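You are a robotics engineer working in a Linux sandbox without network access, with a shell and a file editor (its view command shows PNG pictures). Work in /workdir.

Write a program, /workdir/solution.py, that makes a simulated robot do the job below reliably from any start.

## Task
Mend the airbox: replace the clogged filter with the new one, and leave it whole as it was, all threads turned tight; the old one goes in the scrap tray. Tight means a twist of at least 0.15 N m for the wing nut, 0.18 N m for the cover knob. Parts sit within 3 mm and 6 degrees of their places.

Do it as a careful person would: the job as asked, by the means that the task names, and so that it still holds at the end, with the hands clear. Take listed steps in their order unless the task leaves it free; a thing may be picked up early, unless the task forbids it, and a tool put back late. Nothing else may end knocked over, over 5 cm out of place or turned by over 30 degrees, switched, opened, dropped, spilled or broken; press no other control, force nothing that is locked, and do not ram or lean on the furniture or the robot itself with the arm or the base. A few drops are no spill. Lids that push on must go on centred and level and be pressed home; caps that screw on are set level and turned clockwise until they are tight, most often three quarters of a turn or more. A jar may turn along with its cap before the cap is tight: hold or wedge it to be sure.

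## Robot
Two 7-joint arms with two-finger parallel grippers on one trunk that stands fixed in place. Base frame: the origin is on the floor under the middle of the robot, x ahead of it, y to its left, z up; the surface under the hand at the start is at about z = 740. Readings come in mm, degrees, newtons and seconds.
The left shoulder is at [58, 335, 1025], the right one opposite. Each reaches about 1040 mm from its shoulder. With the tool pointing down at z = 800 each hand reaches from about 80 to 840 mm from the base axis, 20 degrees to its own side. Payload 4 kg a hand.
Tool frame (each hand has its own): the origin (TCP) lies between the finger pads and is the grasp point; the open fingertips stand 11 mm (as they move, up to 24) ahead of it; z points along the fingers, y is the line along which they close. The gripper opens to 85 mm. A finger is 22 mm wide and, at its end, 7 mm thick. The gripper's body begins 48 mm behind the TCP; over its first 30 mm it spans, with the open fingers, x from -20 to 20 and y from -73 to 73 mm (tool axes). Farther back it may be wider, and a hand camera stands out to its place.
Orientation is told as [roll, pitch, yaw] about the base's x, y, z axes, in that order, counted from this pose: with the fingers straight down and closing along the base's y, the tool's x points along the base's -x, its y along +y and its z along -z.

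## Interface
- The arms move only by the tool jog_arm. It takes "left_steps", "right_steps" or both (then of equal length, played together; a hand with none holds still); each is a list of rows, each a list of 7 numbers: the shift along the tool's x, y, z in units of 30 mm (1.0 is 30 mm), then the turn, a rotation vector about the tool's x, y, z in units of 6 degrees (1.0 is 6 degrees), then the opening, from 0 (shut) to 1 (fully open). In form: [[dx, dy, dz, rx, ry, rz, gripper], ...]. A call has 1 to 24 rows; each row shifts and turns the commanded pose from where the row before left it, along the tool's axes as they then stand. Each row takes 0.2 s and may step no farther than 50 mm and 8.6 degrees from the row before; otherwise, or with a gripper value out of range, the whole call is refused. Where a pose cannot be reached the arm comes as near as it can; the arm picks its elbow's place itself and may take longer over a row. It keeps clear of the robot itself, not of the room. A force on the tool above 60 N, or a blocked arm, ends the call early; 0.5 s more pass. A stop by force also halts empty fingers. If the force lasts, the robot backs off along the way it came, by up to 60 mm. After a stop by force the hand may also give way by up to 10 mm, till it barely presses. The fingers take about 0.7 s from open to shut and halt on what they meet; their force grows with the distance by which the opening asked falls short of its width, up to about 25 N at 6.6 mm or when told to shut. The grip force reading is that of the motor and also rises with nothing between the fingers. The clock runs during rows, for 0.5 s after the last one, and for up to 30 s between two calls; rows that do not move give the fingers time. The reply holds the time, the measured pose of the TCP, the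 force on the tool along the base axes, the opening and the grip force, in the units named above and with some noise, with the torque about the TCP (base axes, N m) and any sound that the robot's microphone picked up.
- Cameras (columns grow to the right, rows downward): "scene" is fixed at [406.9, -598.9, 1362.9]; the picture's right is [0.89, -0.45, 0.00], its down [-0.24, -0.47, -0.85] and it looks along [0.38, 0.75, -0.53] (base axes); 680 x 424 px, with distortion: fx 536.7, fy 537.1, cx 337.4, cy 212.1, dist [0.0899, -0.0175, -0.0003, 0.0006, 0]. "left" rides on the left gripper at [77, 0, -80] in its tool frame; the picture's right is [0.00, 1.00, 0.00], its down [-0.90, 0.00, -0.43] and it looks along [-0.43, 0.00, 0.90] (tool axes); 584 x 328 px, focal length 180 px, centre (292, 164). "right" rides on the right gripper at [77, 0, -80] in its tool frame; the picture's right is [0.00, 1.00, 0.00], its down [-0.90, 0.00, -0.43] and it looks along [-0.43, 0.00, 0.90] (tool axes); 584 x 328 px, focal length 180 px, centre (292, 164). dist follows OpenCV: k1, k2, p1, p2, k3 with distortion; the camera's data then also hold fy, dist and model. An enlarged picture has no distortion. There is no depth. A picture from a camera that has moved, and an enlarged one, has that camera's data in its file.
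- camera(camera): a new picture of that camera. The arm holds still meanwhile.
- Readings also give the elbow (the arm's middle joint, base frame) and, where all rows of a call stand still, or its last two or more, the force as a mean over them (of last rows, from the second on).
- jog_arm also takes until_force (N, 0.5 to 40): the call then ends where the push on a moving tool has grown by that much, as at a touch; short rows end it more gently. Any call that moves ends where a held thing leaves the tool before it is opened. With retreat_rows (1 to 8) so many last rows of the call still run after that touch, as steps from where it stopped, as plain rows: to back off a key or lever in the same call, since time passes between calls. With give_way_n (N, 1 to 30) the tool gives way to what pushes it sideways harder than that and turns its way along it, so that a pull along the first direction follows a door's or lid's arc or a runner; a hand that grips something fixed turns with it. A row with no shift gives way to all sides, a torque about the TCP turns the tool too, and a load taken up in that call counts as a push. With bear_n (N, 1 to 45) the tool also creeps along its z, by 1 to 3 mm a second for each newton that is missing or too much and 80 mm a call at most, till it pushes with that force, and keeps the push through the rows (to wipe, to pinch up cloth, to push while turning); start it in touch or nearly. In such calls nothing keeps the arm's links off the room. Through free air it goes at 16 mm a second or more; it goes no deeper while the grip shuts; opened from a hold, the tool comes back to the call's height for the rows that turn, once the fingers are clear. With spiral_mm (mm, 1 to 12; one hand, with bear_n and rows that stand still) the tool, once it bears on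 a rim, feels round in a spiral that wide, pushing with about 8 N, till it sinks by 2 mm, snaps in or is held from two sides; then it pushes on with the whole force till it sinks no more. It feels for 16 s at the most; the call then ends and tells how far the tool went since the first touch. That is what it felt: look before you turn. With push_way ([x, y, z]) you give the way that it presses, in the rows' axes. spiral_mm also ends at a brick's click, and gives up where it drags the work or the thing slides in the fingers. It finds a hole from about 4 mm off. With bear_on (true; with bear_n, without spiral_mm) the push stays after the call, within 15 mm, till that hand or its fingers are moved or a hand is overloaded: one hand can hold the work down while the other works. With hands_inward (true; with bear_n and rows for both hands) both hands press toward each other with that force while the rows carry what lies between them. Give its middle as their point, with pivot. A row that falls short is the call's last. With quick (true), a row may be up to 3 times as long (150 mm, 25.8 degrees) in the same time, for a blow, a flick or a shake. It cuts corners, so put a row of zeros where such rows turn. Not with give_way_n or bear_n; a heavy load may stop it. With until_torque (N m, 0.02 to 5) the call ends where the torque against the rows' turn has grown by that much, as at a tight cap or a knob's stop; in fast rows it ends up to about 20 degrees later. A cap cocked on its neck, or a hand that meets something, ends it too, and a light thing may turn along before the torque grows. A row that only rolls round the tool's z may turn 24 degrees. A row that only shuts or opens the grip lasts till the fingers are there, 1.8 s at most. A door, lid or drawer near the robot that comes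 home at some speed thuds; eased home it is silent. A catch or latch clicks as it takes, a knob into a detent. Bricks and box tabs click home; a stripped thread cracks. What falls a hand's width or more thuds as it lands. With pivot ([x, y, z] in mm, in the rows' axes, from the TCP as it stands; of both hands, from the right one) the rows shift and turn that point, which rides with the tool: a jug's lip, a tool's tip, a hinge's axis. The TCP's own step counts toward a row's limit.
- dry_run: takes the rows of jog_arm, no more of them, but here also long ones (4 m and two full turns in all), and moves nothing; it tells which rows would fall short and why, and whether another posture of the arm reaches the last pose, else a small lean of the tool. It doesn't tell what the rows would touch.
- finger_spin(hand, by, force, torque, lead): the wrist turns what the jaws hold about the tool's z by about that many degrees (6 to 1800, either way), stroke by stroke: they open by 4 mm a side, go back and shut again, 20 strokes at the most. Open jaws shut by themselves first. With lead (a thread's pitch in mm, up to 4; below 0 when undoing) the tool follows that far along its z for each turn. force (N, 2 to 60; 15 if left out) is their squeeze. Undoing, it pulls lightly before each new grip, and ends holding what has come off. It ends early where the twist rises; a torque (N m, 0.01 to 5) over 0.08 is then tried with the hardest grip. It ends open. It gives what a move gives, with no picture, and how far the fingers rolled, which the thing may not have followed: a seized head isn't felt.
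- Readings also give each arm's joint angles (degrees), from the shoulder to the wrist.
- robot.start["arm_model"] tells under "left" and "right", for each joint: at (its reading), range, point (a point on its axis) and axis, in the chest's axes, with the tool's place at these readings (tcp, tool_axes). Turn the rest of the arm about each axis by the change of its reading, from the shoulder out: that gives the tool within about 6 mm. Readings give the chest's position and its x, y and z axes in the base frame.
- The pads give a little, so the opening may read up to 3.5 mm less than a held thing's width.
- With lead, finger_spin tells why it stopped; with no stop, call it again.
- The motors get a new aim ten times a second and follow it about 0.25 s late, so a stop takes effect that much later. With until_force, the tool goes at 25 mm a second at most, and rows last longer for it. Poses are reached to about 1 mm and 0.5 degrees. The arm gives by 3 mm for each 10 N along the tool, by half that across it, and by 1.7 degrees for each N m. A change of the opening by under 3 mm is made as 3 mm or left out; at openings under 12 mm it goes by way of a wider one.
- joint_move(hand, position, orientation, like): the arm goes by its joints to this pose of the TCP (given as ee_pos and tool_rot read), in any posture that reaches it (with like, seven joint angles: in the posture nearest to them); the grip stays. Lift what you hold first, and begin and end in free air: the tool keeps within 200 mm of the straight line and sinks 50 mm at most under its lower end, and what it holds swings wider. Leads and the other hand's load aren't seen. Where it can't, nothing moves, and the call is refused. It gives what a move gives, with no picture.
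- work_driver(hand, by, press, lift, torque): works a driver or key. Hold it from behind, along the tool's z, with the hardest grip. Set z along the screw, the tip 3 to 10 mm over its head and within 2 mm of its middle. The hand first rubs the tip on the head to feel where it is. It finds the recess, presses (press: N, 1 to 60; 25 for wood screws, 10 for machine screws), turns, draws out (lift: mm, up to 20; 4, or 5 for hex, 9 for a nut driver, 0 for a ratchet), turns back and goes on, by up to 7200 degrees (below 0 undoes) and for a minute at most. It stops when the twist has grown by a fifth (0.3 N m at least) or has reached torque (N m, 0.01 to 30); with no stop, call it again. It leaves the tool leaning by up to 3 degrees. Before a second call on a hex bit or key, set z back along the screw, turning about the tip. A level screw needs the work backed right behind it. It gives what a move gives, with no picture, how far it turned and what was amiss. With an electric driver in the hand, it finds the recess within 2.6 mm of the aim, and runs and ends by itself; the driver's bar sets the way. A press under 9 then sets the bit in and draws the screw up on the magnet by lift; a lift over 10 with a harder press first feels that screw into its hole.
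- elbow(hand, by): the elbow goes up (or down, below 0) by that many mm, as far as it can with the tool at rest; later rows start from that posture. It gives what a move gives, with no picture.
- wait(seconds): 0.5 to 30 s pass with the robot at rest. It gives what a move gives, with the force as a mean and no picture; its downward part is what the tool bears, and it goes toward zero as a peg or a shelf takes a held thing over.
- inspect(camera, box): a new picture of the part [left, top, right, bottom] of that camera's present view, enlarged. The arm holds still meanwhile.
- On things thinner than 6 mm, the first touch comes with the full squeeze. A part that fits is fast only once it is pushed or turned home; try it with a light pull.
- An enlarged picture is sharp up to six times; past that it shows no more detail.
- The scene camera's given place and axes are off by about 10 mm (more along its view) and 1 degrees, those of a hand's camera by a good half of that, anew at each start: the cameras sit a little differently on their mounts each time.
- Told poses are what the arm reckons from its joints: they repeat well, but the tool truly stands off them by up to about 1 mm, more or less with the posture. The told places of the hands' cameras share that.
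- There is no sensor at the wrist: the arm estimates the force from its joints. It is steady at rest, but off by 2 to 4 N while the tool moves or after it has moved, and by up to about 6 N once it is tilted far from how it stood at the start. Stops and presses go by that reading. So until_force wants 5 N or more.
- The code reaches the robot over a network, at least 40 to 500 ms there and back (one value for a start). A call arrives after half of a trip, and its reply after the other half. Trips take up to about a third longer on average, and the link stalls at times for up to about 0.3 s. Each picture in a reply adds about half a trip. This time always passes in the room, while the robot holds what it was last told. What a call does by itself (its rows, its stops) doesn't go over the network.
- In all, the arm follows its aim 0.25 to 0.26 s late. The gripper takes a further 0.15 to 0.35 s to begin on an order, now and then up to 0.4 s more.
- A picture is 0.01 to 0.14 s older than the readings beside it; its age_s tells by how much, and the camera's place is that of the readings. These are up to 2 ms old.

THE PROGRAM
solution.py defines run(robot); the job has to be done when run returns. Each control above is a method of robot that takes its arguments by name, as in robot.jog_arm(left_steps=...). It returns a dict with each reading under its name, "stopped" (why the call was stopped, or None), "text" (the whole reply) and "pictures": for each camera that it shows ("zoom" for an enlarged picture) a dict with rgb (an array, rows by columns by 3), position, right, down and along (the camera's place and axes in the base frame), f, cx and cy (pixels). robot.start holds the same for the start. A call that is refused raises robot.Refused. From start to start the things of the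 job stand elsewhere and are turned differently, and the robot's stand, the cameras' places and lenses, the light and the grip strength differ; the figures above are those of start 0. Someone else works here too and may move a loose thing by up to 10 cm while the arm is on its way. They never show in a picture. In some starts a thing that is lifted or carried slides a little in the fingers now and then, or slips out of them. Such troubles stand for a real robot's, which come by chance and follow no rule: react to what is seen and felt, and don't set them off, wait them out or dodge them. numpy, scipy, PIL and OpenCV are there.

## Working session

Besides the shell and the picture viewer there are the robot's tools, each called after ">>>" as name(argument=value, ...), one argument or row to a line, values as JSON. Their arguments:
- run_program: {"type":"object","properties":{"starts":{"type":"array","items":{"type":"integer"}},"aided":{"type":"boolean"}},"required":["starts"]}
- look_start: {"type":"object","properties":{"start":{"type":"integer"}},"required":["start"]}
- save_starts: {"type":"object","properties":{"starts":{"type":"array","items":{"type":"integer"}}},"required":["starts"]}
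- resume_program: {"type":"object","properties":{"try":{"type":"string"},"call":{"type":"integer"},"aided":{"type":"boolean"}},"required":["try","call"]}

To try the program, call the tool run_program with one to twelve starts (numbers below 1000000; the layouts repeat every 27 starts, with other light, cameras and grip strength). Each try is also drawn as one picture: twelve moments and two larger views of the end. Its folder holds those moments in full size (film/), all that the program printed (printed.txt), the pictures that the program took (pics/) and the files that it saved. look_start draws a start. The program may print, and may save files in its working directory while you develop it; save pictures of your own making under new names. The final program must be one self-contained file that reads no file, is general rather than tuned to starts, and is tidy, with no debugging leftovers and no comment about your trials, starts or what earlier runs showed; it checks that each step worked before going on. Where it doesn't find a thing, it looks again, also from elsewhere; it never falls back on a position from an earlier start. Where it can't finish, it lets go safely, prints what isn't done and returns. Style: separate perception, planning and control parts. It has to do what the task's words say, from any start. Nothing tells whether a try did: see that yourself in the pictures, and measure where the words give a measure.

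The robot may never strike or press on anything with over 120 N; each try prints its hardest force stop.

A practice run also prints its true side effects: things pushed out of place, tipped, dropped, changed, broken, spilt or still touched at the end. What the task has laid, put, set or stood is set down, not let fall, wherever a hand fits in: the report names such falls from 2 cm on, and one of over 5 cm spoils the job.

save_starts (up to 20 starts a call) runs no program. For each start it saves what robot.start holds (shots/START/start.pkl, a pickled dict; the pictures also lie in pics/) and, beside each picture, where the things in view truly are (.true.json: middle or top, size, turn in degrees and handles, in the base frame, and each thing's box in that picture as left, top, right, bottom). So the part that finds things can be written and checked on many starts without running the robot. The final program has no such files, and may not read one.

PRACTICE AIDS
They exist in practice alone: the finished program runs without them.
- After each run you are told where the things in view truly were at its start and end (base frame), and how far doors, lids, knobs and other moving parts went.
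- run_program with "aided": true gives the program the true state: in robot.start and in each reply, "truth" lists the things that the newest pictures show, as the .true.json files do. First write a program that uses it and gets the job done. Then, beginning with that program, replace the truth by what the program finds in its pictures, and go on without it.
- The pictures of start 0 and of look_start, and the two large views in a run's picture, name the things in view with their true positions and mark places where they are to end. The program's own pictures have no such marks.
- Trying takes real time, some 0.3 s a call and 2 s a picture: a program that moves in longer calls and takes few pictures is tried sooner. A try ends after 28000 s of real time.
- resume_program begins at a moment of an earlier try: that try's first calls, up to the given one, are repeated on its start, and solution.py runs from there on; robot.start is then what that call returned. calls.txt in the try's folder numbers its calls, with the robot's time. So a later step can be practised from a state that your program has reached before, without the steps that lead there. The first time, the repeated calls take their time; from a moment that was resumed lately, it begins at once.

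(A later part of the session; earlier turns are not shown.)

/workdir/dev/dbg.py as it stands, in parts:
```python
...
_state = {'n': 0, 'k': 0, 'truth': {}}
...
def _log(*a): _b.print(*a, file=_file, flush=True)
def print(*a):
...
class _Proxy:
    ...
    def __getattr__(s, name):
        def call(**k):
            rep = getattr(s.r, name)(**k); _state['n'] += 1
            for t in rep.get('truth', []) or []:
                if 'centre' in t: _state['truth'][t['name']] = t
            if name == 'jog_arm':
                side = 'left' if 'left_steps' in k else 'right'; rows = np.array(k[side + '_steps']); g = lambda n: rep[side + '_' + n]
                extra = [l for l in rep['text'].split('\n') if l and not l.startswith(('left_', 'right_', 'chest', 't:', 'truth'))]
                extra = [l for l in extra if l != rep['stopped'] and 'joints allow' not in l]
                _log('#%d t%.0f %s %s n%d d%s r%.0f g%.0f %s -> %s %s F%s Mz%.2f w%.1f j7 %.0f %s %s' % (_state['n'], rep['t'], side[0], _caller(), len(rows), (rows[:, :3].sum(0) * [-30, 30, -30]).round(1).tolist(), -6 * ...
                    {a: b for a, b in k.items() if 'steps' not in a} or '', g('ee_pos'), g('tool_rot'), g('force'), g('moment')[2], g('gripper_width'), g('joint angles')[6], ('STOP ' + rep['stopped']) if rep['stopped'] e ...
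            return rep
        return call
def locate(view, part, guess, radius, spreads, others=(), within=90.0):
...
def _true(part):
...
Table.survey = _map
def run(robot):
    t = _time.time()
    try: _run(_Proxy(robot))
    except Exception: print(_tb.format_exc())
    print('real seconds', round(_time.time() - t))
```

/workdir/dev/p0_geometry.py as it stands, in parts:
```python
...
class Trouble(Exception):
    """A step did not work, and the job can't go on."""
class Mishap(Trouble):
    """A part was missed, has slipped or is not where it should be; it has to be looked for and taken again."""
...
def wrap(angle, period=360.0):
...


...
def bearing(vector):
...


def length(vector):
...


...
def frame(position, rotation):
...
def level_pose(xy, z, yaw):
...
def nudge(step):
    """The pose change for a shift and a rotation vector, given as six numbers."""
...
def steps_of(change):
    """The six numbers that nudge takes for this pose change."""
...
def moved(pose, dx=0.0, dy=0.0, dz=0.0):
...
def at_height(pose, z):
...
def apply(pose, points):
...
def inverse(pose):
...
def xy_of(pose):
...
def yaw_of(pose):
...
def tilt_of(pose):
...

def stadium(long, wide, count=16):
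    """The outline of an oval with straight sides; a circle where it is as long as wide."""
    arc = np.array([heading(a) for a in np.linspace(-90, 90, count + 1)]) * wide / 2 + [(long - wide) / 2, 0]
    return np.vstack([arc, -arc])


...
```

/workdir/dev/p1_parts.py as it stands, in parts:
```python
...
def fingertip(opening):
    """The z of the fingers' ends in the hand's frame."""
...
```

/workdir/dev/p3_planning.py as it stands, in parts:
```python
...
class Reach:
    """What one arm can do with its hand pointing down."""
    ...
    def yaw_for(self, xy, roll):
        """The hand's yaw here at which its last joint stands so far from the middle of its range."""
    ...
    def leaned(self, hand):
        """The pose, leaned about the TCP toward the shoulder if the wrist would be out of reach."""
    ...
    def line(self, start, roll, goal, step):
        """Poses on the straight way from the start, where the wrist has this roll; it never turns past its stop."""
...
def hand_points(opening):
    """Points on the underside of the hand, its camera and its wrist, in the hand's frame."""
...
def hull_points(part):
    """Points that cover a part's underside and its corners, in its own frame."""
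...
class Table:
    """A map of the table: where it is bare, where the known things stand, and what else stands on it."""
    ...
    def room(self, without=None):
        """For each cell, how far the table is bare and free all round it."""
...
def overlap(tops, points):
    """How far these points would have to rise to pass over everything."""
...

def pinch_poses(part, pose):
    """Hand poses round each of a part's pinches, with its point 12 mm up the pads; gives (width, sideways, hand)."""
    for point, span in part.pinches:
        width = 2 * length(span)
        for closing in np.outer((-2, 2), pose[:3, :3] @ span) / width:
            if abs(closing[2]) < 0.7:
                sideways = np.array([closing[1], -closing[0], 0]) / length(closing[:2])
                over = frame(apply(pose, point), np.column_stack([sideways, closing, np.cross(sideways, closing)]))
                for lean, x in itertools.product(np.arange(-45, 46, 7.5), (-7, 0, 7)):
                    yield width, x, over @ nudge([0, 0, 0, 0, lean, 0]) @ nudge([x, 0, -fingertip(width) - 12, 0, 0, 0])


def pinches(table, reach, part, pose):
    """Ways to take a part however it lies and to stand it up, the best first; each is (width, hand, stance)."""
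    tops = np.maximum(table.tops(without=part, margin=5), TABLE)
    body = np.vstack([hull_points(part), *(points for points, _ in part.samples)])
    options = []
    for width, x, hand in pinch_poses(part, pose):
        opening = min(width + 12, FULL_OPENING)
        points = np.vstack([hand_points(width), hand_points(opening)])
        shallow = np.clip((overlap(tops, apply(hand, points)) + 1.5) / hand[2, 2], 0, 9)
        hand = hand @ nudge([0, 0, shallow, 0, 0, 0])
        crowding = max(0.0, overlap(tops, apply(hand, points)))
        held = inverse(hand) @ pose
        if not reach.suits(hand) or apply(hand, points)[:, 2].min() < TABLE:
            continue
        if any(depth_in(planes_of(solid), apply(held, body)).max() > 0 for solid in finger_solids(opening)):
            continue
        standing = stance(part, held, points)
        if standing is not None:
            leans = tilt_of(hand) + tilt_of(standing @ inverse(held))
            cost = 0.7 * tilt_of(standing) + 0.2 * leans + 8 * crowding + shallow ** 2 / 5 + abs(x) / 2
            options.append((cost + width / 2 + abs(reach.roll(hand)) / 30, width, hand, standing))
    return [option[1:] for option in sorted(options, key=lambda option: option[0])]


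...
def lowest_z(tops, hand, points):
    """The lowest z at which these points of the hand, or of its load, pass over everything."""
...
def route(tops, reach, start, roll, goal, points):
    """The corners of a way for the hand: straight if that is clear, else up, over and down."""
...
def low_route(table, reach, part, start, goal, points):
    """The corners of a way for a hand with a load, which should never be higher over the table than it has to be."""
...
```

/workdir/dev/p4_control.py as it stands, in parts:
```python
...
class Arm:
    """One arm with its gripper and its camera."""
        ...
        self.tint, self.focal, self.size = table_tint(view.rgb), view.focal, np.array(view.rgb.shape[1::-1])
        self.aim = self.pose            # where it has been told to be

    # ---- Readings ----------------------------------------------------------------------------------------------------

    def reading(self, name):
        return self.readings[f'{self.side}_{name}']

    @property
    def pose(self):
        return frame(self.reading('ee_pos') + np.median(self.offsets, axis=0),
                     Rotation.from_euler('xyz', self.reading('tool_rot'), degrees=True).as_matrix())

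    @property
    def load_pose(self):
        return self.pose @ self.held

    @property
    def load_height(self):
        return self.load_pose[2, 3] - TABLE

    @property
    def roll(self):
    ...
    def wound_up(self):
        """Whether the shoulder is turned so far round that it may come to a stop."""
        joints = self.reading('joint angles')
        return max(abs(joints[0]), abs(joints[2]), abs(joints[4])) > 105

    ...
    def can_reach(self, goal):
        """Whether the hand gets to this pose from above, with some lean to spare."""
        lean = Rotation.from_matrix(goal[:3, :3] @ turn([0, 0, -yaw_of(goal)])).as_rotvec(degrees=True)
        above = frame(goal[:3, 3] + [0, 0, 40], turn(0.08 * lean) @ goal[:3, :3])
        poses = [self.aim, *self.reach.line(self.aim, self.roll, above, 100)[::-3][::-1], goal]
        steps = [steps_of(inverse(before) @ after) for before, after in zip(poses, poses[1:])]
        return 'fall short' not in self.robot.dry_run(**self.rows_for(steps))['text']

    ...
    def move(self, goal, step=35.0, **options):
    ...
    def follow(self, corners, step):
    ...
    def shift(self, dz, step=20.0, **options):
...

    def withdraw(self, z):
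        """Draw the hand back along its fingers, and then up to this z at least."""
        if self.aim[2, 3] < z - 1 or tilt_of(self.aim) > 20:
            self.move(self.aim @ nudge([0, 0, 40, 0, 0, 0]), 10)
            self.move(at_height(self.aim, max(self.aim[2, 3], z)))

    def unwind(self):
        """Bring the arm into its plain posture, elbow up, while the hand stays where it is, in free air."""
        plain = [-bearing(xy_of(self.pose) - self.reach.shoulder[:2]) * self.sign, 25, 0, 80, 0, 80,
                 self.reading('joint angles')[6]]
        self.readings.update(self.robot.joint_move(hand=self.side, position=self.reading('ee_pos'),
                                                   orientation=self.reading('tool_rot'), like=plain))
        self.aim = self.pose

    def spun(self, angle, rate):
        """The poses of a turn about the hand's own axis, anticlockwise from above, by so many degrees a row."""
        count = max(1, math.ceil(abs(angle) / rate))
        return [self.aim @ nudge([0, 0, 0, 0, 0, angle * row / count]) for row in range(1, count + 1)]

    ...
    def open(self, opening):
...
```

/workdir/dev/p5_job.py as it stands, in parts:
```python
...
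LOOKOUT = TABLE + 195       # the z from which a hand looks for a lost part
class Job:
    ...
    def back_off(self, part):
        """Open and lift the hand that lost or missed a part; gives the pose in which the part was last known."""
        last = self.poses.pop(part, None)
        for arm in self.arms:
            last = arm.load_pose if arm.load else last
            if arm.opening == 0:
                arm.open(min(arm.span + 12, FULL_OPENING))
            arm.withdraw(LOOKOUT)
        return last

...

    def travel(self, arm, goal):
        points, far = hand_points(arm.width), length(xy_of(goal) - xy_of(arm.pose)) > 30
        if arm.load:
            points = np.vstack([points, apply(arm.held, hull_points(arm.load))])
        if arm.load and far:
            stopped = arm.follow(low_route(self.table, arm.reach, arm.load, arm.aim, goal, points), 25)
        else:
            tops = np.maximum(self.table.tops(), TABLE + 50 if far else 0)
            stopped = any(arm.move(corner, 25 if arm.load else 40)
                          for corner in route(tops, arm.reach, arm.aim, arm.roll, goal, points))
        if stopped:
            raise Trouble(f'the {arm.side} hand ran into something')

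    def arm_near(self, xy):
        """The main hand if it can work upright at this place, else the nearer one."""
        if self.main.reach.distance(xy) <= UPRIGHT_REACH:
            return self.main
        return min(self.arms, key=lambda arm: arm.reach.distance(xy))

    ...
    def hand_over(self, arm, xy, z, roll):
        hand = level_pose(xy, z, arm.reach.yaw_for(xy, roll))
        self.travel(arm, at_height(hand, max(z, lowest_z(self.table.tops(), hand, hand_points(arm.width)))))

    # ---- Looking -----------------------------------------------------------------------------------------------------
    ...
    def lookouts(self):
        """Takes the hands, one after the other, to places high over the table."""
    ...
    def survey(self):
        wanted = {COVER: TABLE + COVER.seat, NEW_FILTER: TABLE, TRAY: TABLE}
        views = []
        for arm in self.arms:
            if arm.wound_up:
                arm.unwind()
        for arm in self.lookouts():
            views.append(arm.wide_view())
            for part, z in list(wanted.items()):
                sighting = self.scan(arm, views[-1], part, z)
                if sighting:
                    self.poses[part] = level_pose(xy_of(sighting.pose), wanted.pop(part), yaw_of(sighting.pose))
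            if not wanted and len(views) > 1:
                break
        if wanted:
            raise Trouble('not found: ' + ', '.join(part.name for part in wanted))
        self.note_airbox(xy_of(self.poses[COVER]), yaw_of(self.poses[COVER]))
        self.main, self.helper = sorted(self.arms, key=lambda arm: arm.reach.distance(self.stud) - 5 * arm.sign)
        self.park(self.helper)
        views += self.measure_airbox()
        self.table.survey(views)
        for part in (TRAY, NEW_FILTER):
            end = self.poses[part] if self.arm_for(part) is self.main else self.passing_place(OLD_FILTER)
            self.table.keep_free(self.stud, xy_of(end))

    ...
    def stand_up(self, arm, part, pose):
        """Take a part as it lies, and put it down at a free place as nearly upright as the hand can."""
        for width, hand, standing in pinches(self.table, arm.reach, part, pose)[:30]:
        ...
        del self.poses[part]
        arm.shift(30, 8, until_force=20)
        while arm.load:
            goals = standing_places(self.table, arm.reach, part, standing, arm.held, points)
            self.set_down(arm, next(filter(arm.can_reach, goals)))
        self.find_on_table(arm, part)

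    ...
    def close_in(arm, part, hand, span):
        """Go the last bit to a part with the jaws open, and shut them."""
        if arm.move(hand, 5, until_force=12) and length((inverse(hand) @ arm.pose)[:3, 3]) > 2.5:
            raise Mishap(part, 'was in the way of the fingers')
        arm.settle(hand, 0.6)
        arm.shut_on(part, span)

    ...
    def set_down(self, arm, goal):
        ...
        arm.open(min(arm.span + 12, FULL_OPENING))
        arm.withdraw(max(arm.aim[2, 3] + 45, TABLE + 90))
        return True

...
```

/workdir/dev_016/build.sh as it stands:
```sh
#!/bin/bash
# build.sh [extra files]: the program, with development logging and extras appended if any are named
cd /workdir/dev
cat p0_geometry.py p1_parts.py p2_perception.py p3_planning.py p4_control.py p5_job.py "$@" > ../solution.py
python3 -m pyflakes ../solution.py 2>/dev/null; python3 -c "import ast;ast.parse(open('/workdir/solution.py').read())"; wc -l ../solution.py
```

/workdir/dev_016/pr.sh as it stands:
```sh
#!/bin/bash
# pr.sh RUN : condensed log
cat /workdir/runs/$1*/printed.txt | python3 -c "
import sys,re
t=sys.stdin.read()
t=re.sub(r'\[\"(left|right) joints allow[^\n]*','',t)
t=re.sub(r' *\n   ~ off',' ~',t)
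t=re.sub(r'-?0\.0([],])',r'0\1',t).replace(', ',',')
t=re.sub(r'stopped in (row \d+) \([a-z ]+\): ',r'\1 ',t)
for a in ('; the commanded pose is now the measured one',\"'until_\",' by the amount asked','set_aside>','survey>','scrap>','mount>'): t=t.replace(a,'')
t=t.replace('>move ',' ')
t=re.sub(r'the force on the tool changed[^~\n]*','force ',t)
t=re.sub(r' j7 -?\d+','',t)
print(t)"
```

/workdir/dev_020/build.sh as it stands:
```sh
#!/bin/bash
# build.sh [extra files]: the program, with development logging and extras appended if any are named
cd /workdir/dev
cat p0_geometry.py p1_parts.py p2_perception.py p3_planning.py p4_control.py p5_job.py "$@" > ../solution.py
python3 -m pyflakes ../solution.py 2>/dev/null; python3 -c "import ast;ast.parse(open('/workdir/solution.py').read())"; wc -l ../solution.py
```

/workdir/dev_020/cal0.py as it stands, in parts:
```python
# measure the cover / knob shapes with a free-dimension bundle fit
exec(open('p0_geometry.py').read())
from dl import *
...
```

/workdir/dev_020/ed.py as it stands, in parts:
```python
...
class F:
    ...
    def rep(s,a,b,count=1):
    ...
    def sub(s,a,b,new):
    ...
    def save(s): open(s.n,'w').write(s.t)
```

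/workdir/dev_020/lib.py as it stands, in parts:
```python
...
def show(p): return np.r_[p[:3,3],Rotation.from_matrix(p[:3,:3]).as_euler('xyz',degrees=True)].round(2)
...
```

```bash
cd /workdir/dev && ./pr.sh 022_start6 | sed -n '/^#140 /,/^#203 /p' | sed 's/recover>search>//; s/hand_over>travel/ho/' | cut -c1-200 | sed 's/ n[0-9]* d\[[^]]*\] r-\?[0-9]* g[0-9]* / /; s/Mz.*//'
```

```text
#140 t268 l put_down>set_down>_tip>travel>follow  -> [338.1,520.7,870] [-51.4,0.4,-150.1] F[-4.2,0.2,1.7] 
#141 t269 l put_down>set_down>_tip  -> [338.0,521.4,839.9] [-51.4,0.3,-150.1] F[-4.7,0.9,0.9] 
#142 t271 l put_down>set_down>_tip  -> [338.1,521.3,840] [-51.4,0.3,-150.1] F[-4.4,0.5,2.0] 
the cover was let fall for the experiment (tip); looking for it again
#143 t272 l back_off>open  -> [338.2,521.3,840] [-51.4,0.3,-150.1] F[-4.5,0.6,1.6] 
#144 t274 l back_off>withdraw  -> [353.5,492.9,864.9] [-51.4,0.4,-150.2] F[-4.1,1.4,3.2] 
#145 t275 l back_off>withdraw  -> [353.0,493.8,934.0] [-51.2,0.4,-150.2] F[-4.3,-0.1,2.2] 
#146 t276 l open  -> [352.9,493.9,933.8] [-51.3,0.4,-150.1] F[-4.3,0.2,2.6] 
#147 t279 l ho  -> [314.4,561.1,962.4] [0,0.2,-138.8] F[-0.3,0.8,0.6] 
#152 t286 l confirm>ho  -> [317.9,577.0,898.0] [-0.2,0,-137.4] F[-0.4,-0.5,-1.1] 
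   LOC #153 confirm cover ok shares [0.62,0.55,0.53] col 0.77 pose [336.26,570.27,829.83,-167.12,-5.98,87.52] TRUE [319.0,557.0] 740.0 29.0 90
#154 t290 l confirm>ho  -> [325.7,575.9,900.1] [0.2,0.2,-27.9] F[0.2,-1.5,-0.4] 
   LOC #155 confirm cover NONE shares [0.4,0.39,0.38] col 0.71 pose [322.03,567.32,814.41,-168.83,-8.2,93.0] TRUE [319.0,557.0] 740.0 29.0 90
#156 t295 l confirm>ho  -> [325.2,576.8,899.8] [-0.3,0,156.1] F[-1.2,0.3,-0.8] 
#157 t297 l confirm>ho  -> [325.7,576.6,899.3] [-0.2,-0.2,112.0] F[-0.9,0.6,-0.2] 
   LOC #158 confirm cover NONE shares [0.45,0.32,0.3] col 0.62 pose [328.29,560.34,844.09,-165.17,4.76,86.89] TRUE [319.0,557.0] 740.0 29.0 90
#159 t300 l confirm>ho  -> [325.5,576.4,899.7] [-0.1,-0.1,167.3] F[-1.3,0.7,-0.6] 
   LOC #160 confirm cover NONE shares [0.36,0.32,0.29] col 0.71 pose [335.93,561.52,835.79,-158.52,-28.92,93.7] TRUE [319.0,557.0] 740.0 29.0 90
#161 t302 l confirm>ho  -> [307.5,564.5,903.7] [0.1,0.1,-137.2] F[-0.1,0.2,-1.1] 
   LOC #162 confirm cover ok shares [0.56,0.56,0.5] col 0.86 pose [327.12,573.23,812.29,151.13,-15.61,-91.76] TRUE [319.0,557.0] 740.0 29.0 90
#163 t306 l confirm>ho  -> [302.8,562.7,896.2] [0.2,0.1,-26.9] F[-1.0,-0.4,-0.7] 
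   LOC #164 confirm cover NONE shares [0.37,0.35,0.34] col 0.62 pose [329.46,568.62,819.83,153.87,-26.28,-101.51] TRUE [319.0,557.0] 740.0 29.0 90
#165 t312 l confirm>ho  -> [302.4,562.8,896.0] [0,0.1,156.9] F[-0.6,-0.6,-0.6] 
#166 t313 l confirm>ho  -> [302.7,563.4,896.6] [-0.1,0,113.2] F[0.1,-0.3,-0.3] 
   LOC #167 confirm cover NONE shares [0.41,0.38,0.37] col 0.92 pose [338.68,570.47,803.31,147.47,-8.7,-80.26] TRUE [319.0,557.0] 740.0 29.0 90
#168 t316 l confirm>ho  -> [302.5,562.9,896.4] [0,0.1,168.2] F[-0.7,-0.2,-0.4] 
   LOC #169 confirm cover NONE shares [0.5,0.47,0.47] col 0.77 pose [321.48,578.47,820.58,154.44,-10.05,-86.3] TRUE [319.0,557.0] 740.0 29.0 90
#170 t321 l ho  -> [314.8,561.3,960.6] [0.1,0,-23.5] F[-0.9,0.7,-0.1] 
#175 t332 l confirm>ho  -> [295.7,564.4,883.5] [0,0.2,-135.9] F[-1.7,0.1,0.2] 
   LOC #176 confirm cover NONE shares [0.26,0.25,0.24] col 0.4 pose [308.72,566.96,821.53,-174.9,2.41,129.17] TRUE [296.0,498.0] 740.0 28.0 90
#177 t336 l confirm>ho  -> [295.6,563.5,884.2] [0.3,0,-25.8] F[-1.0,-1.6,-0.4] 
   LOC #178 confirm cover NONE shares [0.3,0.28,0.26] col 0.1 pose [288.34,572.55,832.13,-175.21,4.43,120.63] TRUE [286.0,471.0] 740.0 27.0 90
#179 t342 l confirm>ho  -> [295.7,564.1,884.0] [-0.1,-0.2,158.3] F[-0.3,-1.1,-0.6] 
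#180 t344 l confirm>ho  -> [295.8,564.1,883.6] [-0.2,-0.3,114.3] F[-0.1,0,0.8] 
   LOC #181 confirm cover NONE shares [0.2,0.19,0.16] col 0.34 pose [293.08,556.0,823.54,-171.06,3.19,108.03] TRUE [286.0,471.0] 740.0 27.0 90
#182 t347 l confirm>ho  -> [295.3,569.0,888.7] [0.1,0,-135.1] F[-1.3,-0.8,0.4] 
   LOC #183 confirm cover NONE shares [0.21,0.21,0.2] col 0.19 pose [294.98,560.79,842.0,179.99,-3.12,119.92] TRUE [286.0,471.0] 740.0 27.0 90
#184 t351 l confirm>ho  -> [295.4,569.2,888.9] [0.3,0,-25.3] F[0.1,-1.0,-0.3] 
   LOC #185 confirm cover NONE shares [0.34,0.28,0.19] col 0.12 pose [286.66,582.29,844.98,-176.66,5.22,116.73] TRUE [286.0,471.0] 740.0 27.0 90
#186 t357 l confirm>ho  -> [295.5,569.0,888.5] [-0.4,0.1,158.5] F[-0.7,-0.3,-1.1] 
#187 t359 l confirm>ho  -> [295.4,569.1,888.3] [0,-0.3,114.9] F[-1.2,0.3,-0.4] 
   LOC #188 confirm cover NONE shares [0.15,0.11,0.1] col 0.27 pose [292.32,557.08,818.72,-167.83,-6.89,108.52] TRUE [286.0,471.0] 740.0 27.0 90
#189 t360 l ho  -> [315.2,560.7,961.6] [-0.3,-0.4,106.6] F[-0.7,0.3,0.4] 
#194 t368 l confirm>ho  -> [285.5,471.8,875.5] [0.1,-0.1,-148.5] F[-1.2,-0.6,-0.3] 
   LOC #195 confirm cover ok shares [0.95,0.95,0.95] col 0.89 pose [264.17,514.47,779.0,90.14,-0.18,26.81] TRUE [286.0,471.0] 740.0 27.0 90
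#196 t372 l confirm>ho  -> [286.9,470.7,876.1] [0.3,0,-38.8] F[0.2,0.6,-0.7] 
   LOC #197 confirm cover ok shares [0.97,0.96,0.96] col 0.3 pose [264.11,515.08,778.28,89.32,0.1,26.79] TRUE [286.0,471.0] 740.0 27.0 90
#198 t377 l confirm>ho  -> [286.7,471.2,875.8] [-0.1,0,145.2] F[-1.3,-0.4,-0.5] 
#199 t379 l confirm>ho  -> [286.8,470.7,875.8] [-0.2,-0.1,101.3] F[-0.6,0.1,-0.3] 
   LOC #200 confirm cover ok shares [0.91,0.91,0.91] col 0.98 pose [263.75,514.4,778.63,90.1,0.07,26.93] TRUE [286.0,471.0] 740.0 27.0 90
   CAL [-0.22,0.14,0.2,0.01,-0.01,0] {'cover': ([264.02,514.6,778.49,89.94,0.07,26.87],[286.2,470.9,778.5],90)} 0.2 TRUE [([286.0,471.0,779.0],27.0,90)]
  stand up left tilt 90 err [0.2,-0.1,-0.5] true tilt 90
#202 t381 l recover>stand_up>stand_up>open  -> [286.7,470.6,875.7] [-0.2,-0.1,101.4] F[-0.7,0.1,-0.3] 
#203 t383 l recover>stand_up>stand_up>travel  -> [323.4,399.7,843.4] [-0.2,-45.2,117.5] F[-3.4,0.8,3.0] 
```

```bash
cd /workdir/dev && ls ../runs/022_start6/pics | grep -E '^1(4[6-9]|5[0-3])' ; cat ../runs/022_start6/pics/148_zoom.json 2>/dev/null | head -c 600; echo; cat refit.py | head -30; cat t4.py
```

```text
152_zoom.json
152_zoom.png

"""refit.py RUN [filter]: fit the saved looks of a run again with the present code."""
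from lib import *
import glob
NEWF=True
PARTS={p.name:p for p in (NEW_FILTER,OLD_FILTER,PLATE,NUT,COVER,KNOB,TRAY)}
def load(f):
    d=pickle.load(open(f,'rb'))
    v=View.__new__(View); v.rgb=cv2.imdecode(d['jpg'],1)
    for k in ('focal','centre','told','camera','hand','table','fingers'): setattr(v,k,d[k])
    v.directions={}
    if NEWF: v.fingers=[planes_of(apply(v.hand,s)) for s in finger_solids(PARTS[d['part']].width)] if d['spreads'][0]<10 else v.fingers
    return d,v,PARTS[d['part']]
if __name__=='__main__':
  for f in sorted(glob.glob(f'/workdir/runs/{sys.argv[1]}*/loc*.pkl')):
    d,v,p=load(f)
    if len(sys.argv)>2 and sys.argv[2] not in p.name: continue
    held=d['spreads'][0]<10
    sp=HELD.copy() if held else ANY_HEIGHT
    if held and p is NUT: sp[5]=20
    t=time.time(); F=fits_near(v,p,d['guess'],d['radius'],sp,d['others'],35 if held and p is NUT else d['within']); t=time.time()-t
    b=F[0]; T=d['truth']
    print(f[-11:-4],p.name[:8],'%.1fs'%t,[round(s.share,2) for s in F[:4]],show(b.pose).tolist(),('H',show(inverse(v.hand)@b.pose).tolist()) if held else '',T and (T['centre'][:2],T['foot_top_z'][0],T['yaw']))
from drops import *
def tbl(d):
    T=Table(); T.poses={PARTS[k]:v for k,v in d['poses'].items() if k!=d['part']}; return T
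def spots_of(T,part,centre,radius):
    sp=1.4*(part.radius/2+10); m=np.arange(-(radius//sp),radius//sp+1)*sp
    xy=np.array([(x,y) for x in m for y in m if math.hypot(x,y)<=radius])+centre
    c=cells_of(xy); H=ndimage.grey_opening(T.known_heights(),3)
    return np.column_stack([xy,TABLE+H[c[:,0],c[:,1]]])
if __name__=='__main__':
  for d in samples():
    t=d['t']
    if not d['near'] or (len(sys.argv)>1 and not any(a in d['part'] or a==d['id'] for a in sys.argv[1:])): continue
    part=PARTS[d['part']]; T=tbl(d); c=np.array(t['centre'],float)
    if length(c[:2]-T.poses[BASE][:2,3])<5: continue
    oth=T.solids(part); out=[]
    for v in map(load_view,d['views']):
        t0=time.time(); F=candidates(v,part,spots_of(T,part,d['centre'],180),part.rests,oth); t1=time.time()-t0
        F=best_apart([(m,p) for m,p in F if T.has_room_for(part,p)],20,3.0); S=[]
        for m,p in F:
            p=rocked(v,part,p,oth); s=fit(v,part,p,p,LOOSE,oth); S.append((s.share*(colour_share(v,part,s.pose,oth)>.25)*T.has_room_for(part,s.pose),m,s.pose))
        good=lambda p:length(part.place_at(p)-c[:2])<10 and min(abs(tilt_of(p)-t['tilt']),abs(180-tilt_of(p)-t['tilt']) if part in(PLATE,OLD_FILTER,NEW_FILTER) else 99)<15
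        G=[(s,m,i) for i,(s,m,p) in enumerate(S) if good(p)]; B=[(s,m,length(part.place_at(p)-c[:2])) for s,m,p in S if not good(p)]
        out.append('%s %s|%s %.0f+%.0fs'%('V' if v.shows(c[None],oth)[0] else 'h','%.2f m%.2f #%d'%max(G) if G else '-------------','%.2f m%.2f d%3d'%max(B) if B else '-',t1,time.time()-t0-t1))
    print('%-7s%-6s%3d '%(d['id'],d['part'][-6:],t['tilt']),'  '.join(out),flush=True)
```

```bash
cd /workdir/dev && cat > /tmp/e.py <<'E'
from ed import F
F('p0_geometry.py').rep('''def stadium(long''','''def upright(pose):
    return level_pose(xy_of(pose), pose[2, 3], yaw_of(pose))


def stadium(long''').save()

f=F('p3_planning.py')
f.sub('def pinch_poses(part, pose):','def pinches(','''def pinch_poses(part, pose):
    """Hand poses round each of a part's pinches, with its point 12 mm up the pads; gives (cost, width, hand).

    Where a pinch is a little aslant, the jaws may also close on the level.
    """
    for point, span in part.pinches:
        span = pose[:3, :3] @ span
        slant = abs(span[2]) / length(span)
        ways = [(0.0, span)] * (slant < 0.7) + [(40 * slant, span * [1, 1, 0])] * (0.05 < slant < 0.45)
        for (cost, half), sign in itertools.product(ways, (-1, 1)):
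            width, closing = 2 * length(half), sign * half / length(half)
            sideways = np.array([closing[1], -closing[0], 0]) / length(closing[:2])
            over = frame(apply(pose, point), np.column_stack([sideways, closing, np.cross(sideways, closing)]))
            for lean, x in itertools.product(np.arange(-45, 46, 7.5), (-7, 0, 7)):
                hand = over @ nudge([0, 0, 0, 0, lean, 0]) @ nudge([x, 0, -fingertip(width) - 12, 0, 0, 0])
                yield cost + abs(x) / 2 + width / 2, width, hand


''')
f.rep('for width, x, hand in pinch_poses(part, pose):','for cost, width, hand in pinch_poses(part, pose):')
f.rep('(overlap(tops, apply(hand, points)) + 1.5) / hand[2, 2]','(overlap(tops, apply(hand, points)) + 0.7) / hand[2, 2]')
f.rep('''            cost = 0.7 * tilt_of(standing) + 0.2 * leans + 8 * crowding + shallow ** 2 / 5 + abs(x) / 2
            options.append((cost + width / 2 + abs(reach.roll(hand)) / 30, width, hand, standing))''','''            cost += 0.7 * tilt_of(standing) + 0.2 * leans + 8 * crowding + shallow ** 2 / 5 + abs(reach.roll(hand)) / 30
            options.append((cost, width, hand, standing))''')
f.rep('slant = abs(span[2]) / length(span)','slant = float(abs(span[2])) / length(span)')
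f.save()

f=F('p4_control.py')
f.rep('''        """Whether the shoulder is turned so far round that it may come to a stop."""
        joints = self.reading('joint angles')
        return max(abs(joints[0]), abs(joints[2]), abs(joints[4])) > 105''','''        """Whether the shoulder is turned so far round that it may come to a stop, or the wrist has flipped over."""
        joints = self.reading('joint angles')
        return max(abs(joints[0]), abs(joints[2]), abs(joints[4])) > 105 or joints[5] < -30''')
f.sub('''        poses = [self.aim, *self.reach.line(self.aim, self.roll, above''','''        steps = [steps_of''','''        way = [*self.reach.line(self.aim, self.roll, upright(above), 100),
               *self.reach.line(upright(above), self.reach.roll(above), above, 100)]
        poses = [self.aim, *way[::-3][::-1], goal]
''')
f.sub('    def withdraw(self, z):','    def spun(','''    def unwind(self):
        """Bring the arm into its plain posture, elbow up, while the hand stays in its place, in free air."""
        xy, roll = xy_of(self.pose), float(np.clip(self.reach.roll(self.pose), -160, 160))
        plain = [-bearing(xy - self.reach.shoulder[:2]) * self.sign, 25, 0, 80, 0, 80, -roll * self.sign]
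        self.readings.update(self.robot.joint_move(hand=self.side, position=self.reading('ee_pos'), like=plain,
                                                   orientation=[0, 0, wrap(self.reach.yaw_for(xy, roll))]))
        self.aim = self.pose

''')
f.save()

f=F('p5_job.py')
f.rep('arm.withdraw(LOOKOUT)','self.withdraw(arm, LOOKOUT)',3)
f.rep('arm.withdraw(max(arm.aim[2, 3] + 45, TABLE + 90))','self.withdraw(arm, max(arm.aim[2, 3] + 45, TABLE + 90))')
f.sub('    def travel(self, arm, goal):','    def arm_near(','''    def go(self, arm, goal):
        far = length(xy_of(goal) - xy_of(arm.pose)) > 30
        if arm.load and far:
            stopped = arm.follow(low_route(self.table, arm.reach, arm.load, arm.aim, goal, arm.points), 25)
        else:
            tops = np.maximum(self.table.tops(), TABLE + 50 * far)
            stopped = any(arm.move(corner, 25 if arm.load else 40)
                          for corner in route(tops, arm.reach, arm.aim, arm.roll, goal, arm.points))
        if stopped:
            raise Trouble(f'the {arm.side} hand ran into something')

    def go_over(self, arm, pose):
        """Take the hand, upright, to this pose, or as far above it as there has to be for room."""
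        hand = upright(pose)
        z = lowest_z(np.maximum(self.table.tops(), TABLE), hand, arm.points)
        self.go(arm, at_height(hand, max(hand[2, 3], z)))

    def straighten(self, arm):
        if tilt_of(arm.aim) > 20:
            self.go_over(arm, arm.aim)
        if arm.wound_up and tilt_of(arm.aim) < 10 and not arm.load:
            arm.move(at_height(arm.aim, TABLE + 320))
            arm.unwind()

    def travel(self, arm, goal):
        """Take the hand to a pose. It leans and straightens only on the spot, or else its wrist may flip over."""
        self.straighten(arm)
        if tilt_of(goal) > 20:
            self.go_over(arm, goal)
        self.go(arm, goal)

    def withdraw(self, arm, z):
        """Draw the hand back along its fingers, and then up to this z at least."""
        if arm.aim[2, 3] < z - 1 or tilt_of(arm.aim) > 20:
            arm.move(arm.aim @ nudge([0, 0, 40, 0, 0, 0]), 10)
            self.straighten(arm)
            arm.move(at_height(arm.aim, max(arm.aim[2, 3], z)))

''')
f.rep('''        hand = level_pose(xy, z, arm.reach.yaw_for(xy, roll))
        self.travel(arm, at_height(hand, max(z, lowest_z(self.table.tops(), hand, hand_points(arm.width)))))
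''','''        self.straighten(arm)
        self.go_over(arm, level_pose(xy, z, arm.reach.yaw_for(xy, roll)))
''')
f.rep('''            if arm.wound_up:
                arm.unwind()
        for arm in self.lookouts():''','''            self.straighten(arm)
        for arm in self.lookouts():''')
f.rep('''        arm.shift(30, 8, until_force=20)
        while arm.load:
''','''        arm.shift(30, 8, until_force=20)
        while arm.load:
            self.straighten(arm)
''')
f.rep('''        """Go the last bit to a part with the jaws open, and shut them."""
''','''        """Go the last bit to a part with the jaws open, and shut them."""
        if length(steps_of(inverse(arm.reach.leaned(hand)) @ arm.pose)[3:]) > 8:
            raise Mishap(part, 'could not be reached')
''')
f.save()
F('p4_control.py').rep('''    @property
    def roll(self):''','''    @property
    def points(self):
        """Points on the underside of the hand and of its load, in the hand's frame."""
        return np.vstack([hand_points(self.width), *([apply(self.held, hull_points(self.load))] if self.load else [])])

    @property
    def roll(self):''').save()

f=F('dbg.py')
f.rep("w%.1f j7 %.0f %s %s'","w%.1f J%s %s %s'").rep("g('joint angles')[6],","str(np.round(g('joint angles')).astype(int).tolist()).replace(' ',''),")
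f.rep('''            return rep
        return call''','''            elif name == 'joint_move': _log('#%d JOINT_MOVE' % _state['n'], k, rep[k['hand'] + '_joint angles']); _b.print('#%d joint move' % _state['n'])
            elif name == 'dry_run': _log('#%d DRY' % _state['n'], rep['text'][:160].replace('\\n', ' '))
            return rep
        return call''')
f.rep('''def run(robot):''','''_sharp, _search = Arm.sharp_view, Job.search
def sharp_view(arm):
    view = _sharp(arm); job, part, centre = _state['search']
    with open('search%04d.pkl' % _state['n'], 'wb') as f:
        import pickle; pickle.dump(dict(part=part.name, centre=centre, poses={k.name: v for k, v in job.poses.items()}, told=view.told, camera=view.camera, hand=view.hand, table=view.table, fingers=view.fingers, focal=view.focal, vcentre=view.centre, truth=_true(part), jpg=cv2.imencode('.png', view.rgb)[1]), f)
    return view
def search(job, part, centre): _state['search'] = job, part, centre; return _search(job, part, centre)
Arm.sharp_view, Job.search = sharp_view, search
def run(robot):''')
f.save()
F('pr.sh').rep("t=re.sub(r' j7 -?\\d+','',t)","t=t if len('$2') else re.sub(r' J\\[[^]]*\\]','',t)").save()
E
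PYTHONPATH=. python3 /tmp/e.py && cat > /tmp/t.py <<'E'
import sys; sys.path.insert(0,'/workdir/dev')
from lib import *
T=Table(); T.bare[:]=True; T.from_edge[:]=200; T.poses[BASE]=level_pose([566,424],TABLE,-45); T.poses[TRAY]=level_pose([478,659],TABLE,0)
R=Reach(np.array([58,335,1025.]))
pose=frame([449.12,514.0,749.68],Rotation.from_euler('xyz',[89.77,19.89,130.11],degrees=True).as_matrix())
for p in (pose,moved(pose,dz=-1.7)):
  P=pinches(T,R,NUT,p); print(len(P))
  for w,h,s in P[:3]: print(w,show(h),tilt_of(h),tilt_of(s),show(inverse(h)@p))
E
python3 /tmp/t.py; OMP_NUM_THREADS=1 python3 t9.py
```

```text
20
35.73320576483692 [ 463.71  526.31  766.84    0.    -22.5  -139.89] 22.500000000000004 15.28374238320803 [ 11.07   0.02 -23.16  66.    18.32 -97.88]
35.73320576483692 [ 461.71  524.62  766.41    0.    -15.   -139.89] 15.000000000000018 26.783734507266157 [ 11.58   0.02 -20.42  73.87  19.19 -95.35]
35.73320576483692 [ 463.64  526.25  764.23    0.      0.   -139.89] 0.0 29.783720173421266 [ 19.     0.02 -14.55  89.77  19.89 -90.  ]
20
35.73320576483692 [ 462.05  524.92  766.41    0.    -15.   -139.89] 15.000000000000018 18.78373452839791 [ 11.58   0.02 -22.18  73.87  19.19 -95.35]
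35.73320576483692 [ 460.05  523.23  765.53    0.     -7.5  -139.89] 7.500000000000013 26.283727215290615 [ 11.89   0.02 -19.27  81.8   19.71 -92.7 ]
35.73320576483692 [ 464.25  526.77  766.84    0.    -22.5  -139.89] 22.500000000000004 11.283742415753569 [ 11.07   0.02 -25.    66.    18.32 -97.88]
filter 22 ['w54 lean21 clr28 ->tilt0 put0 r-3', 'w54 lean21 clr28 ->tilt0 put0 r-3', 'w54 lean21 clr28 ->tilt0 put0 r-3', 'w54 lean21 clr28 ->tilt0 put0 r-3'] 0.2s
filter 90 ['w50 lean0 clr36 ->tilt30 put59 r38', 'w50 lean0 clr36 ->tilt30 put59 r-46', 'w50 lean0 clr36 ->tilt30 put59 r-46', 'w50 lean0 clr36 ->tilt30 put59 r38'] 0.2s
cover 25 ['w38 lean24 clr77 ->tilt0 put0 r-2', 'w38 lean33 clr76 ->tilt0 put22 r-2', 'w38 lean28 clr75 ->tilt0 put15 r-2', 'w38 lean24 clr77 ->tilt0 put0 r-2'] 0.5s
cover 90 ['w66 lean0 clr36 ->tilt29 put59 r41', 'w66 lean7 clr28 ->tilt22 put59 r41', 'w66 lean29 clr23 ->tilt0 put59 r-122', 'w66 lean22 clr24 ->tilt7 put59 r-122'] 0.1s
cover 145 ['w78 lean54 clr43 ->tilt75 put59 r45', 'w78 lean54 clr43 ->tilt75 put59 r45', 'w78 lean54 clr43 ->tilt75 put59 r128', 'w78 lean54 clr43 ->tilt75 put59 r128'] 0.2s
cover 180 ['w78 lean45 clr65 ->tilt75 put59 r45', 'w78 lean45 clr65 ->tilt75 put59 r45', 'w78 lean45 clr65 ->tilt75 put59 r45', 'w78 lean45 clr65 ->tilt75 put59 r45'] 0.2s
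r knob 0 ['w33 lean7 clr1 ->tilt2 put4 r-5', 'w33 lean7 clr1 ->tilt2 put4 r-5', 'w33 lean7 clr1 ->tilt2 put4 r-5', 'w33 lean7 clr1 ->tilt2 put4 r-5'] 0.6s
r knob 90 ['w36 lean22 clr1 ->tilt7 put59 r24', 'w36 lean22 clr1 ->tilt7 put59 r24', 'w36 lean29 clr1 ->tilt0 put59 r24', 'w36 lean22 clr1 ->tilt23 put44 r128'] 0.2s
r knob 125 ['w36 lean22 clr1 ->tilt42 put59 r24', 'w36 lean22 clr1 ->tilt42 put59 r24', 'w36 lean37 clr1 ->tilt27 put59 r-36', 'w36 lean29 clr2 ->tilt63 put31 r128'] 0.6s
r knob 180 ['w33 lean45 clr1 ->tilt75 put59 r-37', 'w33 lean45 clr1 ->tilt75 put59 r-37', 'w33 lean45 clr1 ->tilt75 put59 r-37', 'w33 lean45 clr1 ->tilt75 put59 r-37'] 0.6s
ng nut 0 ['w38 lean7 clr1 ->tilt2 put4 r-5', 'w38 lean7 clr1 ->tilt2 put4 r-5', 'w38 lean7 clr1 ->tilt2 put4 r-5', 'w38 lean7 clr1 ->tilt2 put4 r-5'] 0.2s
ng nut 90 ['w38 lean15 clr1 ->tilt19 put56 r-36', 'w38 lean15 clr1 ->tilt19 put56 r-36', 'w38 lean15 clr1 ->tilt19 put56 r-36', 'w38 lean15 clr1 ->tilt31 put44 r128'] 0.1s
ng nut 130 ['w38 lean0 clr1 ->tilt70 put59 r-36', 'w38 lean0 clr1 ->tilt70 put59 r-36', 'w38 lean0 clr1 ->tilt70 put59 r-36', 'w38 lean0 clr1 ->tilt86 put44 r128'] 0.1s
 plate 15 ['w42 lean3 clr1 ->tilt13 put0 r-4', 'w42 lean3 clr1 ->tilt13 put0 r-4', 'w42 lean3 clr1 ->tilt13 put0 r-4', 'w42 lean3 clr1 ->tilt13 put0 r-4'] 2.1s
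 plate 90 ['w42 lean21 clr1 ->tilt14 put59 r-35', 'w42 lean21 clr1 ->tilt14 put59 r-35', 'w42 lean21 clr1 ->tilt14 put59 r-35', 'w42 lean22 clr3 ->tilt27 put40 r129'] 0.7s
 plate 180 ['w42 lean29 clr0 ->tilt90 put59 r-36', 'w42 lean29 clr0 ->tilt90 put59 r-36', 'w42 lean29 clr0 ->tilt90 put59 r-36', 'w42 lean29 clr0 ->tilt90 put59 r-36'] 0.8s
```

```bash
cd /workdir/dev && ./build.sh dbg.py exp_tip.py
```

```text
1919 ../solution.py
```

>>> run_program(
  starts=[3,6],
  aided=true,
)

```text
start 3: the program ran to its end; ended at 455 s after 264 calls; force stops 0; side effects: ac knob on the floor; picture: runs/024_start3/film.png
truly, at the start (base frame, mm): new filter middle [779.0, -283.0, 765.0], turned -173.0 degrees; airbox cover middle [650.0, 0.0, 819.0], turned -90.0 degrees; cover knob middle [650.0, 0.0, 878.0], turned -90.0 degrees; scrap tray top [676.0, 203.0, 744.0], turned -108.0 degrees; scrap tray middle [676.0, 203.0, 755.0], turned -108.0 degrees
truly, at the end (base frame, mm): new filter middle [779.0, -283.0, 765.0], turned -173.0 degrees; airbox cover middle [650.0, 0.0, 819.0], turned -90.0 degrees; cover knob middle [1110.0, 407.0, 10.0], turned 100.0 degrees
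#80 the cover knob was let fall for the experiment (edge); looking for it again
#264 stopping: the cover knob is lost
#264 not done: take off the cover knob; take off the cover; take off the wing nut; take off the sealing plate; put the clogged filter in the tray; fit the new filter; fit the sealing plate; fit the wing nut; fit the cover; fit the cover knob
#264 real seconds 489

start 6: the program ran to its end; ended at 1377 s after 741 calls; force stops 0; side effects: ac knob on the floor; picture: runs/024_start6/film.png
truly, at the start (base frame, mm): new filter middle [802.0, 268.0, 765.0], turned 24.0 degrees; airbox cover middle [566.0, 424.0, 819.0], turned -45.0 degrees; cover knob middle [566.0, 424.0, 878.0], turned -45.0 degrees; scrap tray top [478.0, 659.0, 744.0], turned -55.0 degrees; scrap tray middle [478.0, 659.0, 755.0], turned -55.0 degrees
truly, at the end (base frame, mm): new filter middle [566.0, 424.0, 795.0], turned 135.0 degrees; airbox cover middle [567.0, 424.0, 819.0], turned 135.0 degrees; cover knob middle [211.0, -597.0, 57.0], turned 29.0 degrees; clogged filter middle [478.0, 656.0, 769.0], turned 124.0 degrees; scrap tray middle [478.0, 659.0, 755.0], turned -55.0 degrees; leaflet middle [719.0, 716.0, 873.0], turned -42.0 degrees
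#85 the cover knob was let fall for the experiment (tip); looking for it again
#120 the cover was let fall for the experiment (tip); looking for it again
#139   stand up left tilt 90 err [0.0, -0.1, -0.4] true tilt 90
#249 the wing nut was let fall for the experiment (tip); looking for it again
#283 the sealing plate was let fall for the experiment (tip); looking for it again
#302   stand up left tilt 0 err [0.2, -0.5, 0.0] true tilt 0
#340 the clogged filter was let fall for the experiment (edge); looking for it again
#356   stand up left tilt 5 err [0.6, -0.2, 0.0] true tilt 4
#419 the new filter was let fall for the experiment (tip); looking for it again
#450 the new filter left the fingers; looking for it again
#466   stand up left tilt 87 err [-0.0, -0.4, 0.4] true tilt 86
#475 the new filter left the fingers; looking for it again
#491   stand up left tilt 86 err [0.1, -0.4, -0.2] true tilt 86
#737 stopping: the cover knob does not take its thread
#741 not done: fit the cover knob
#741 real seconds 1247
```

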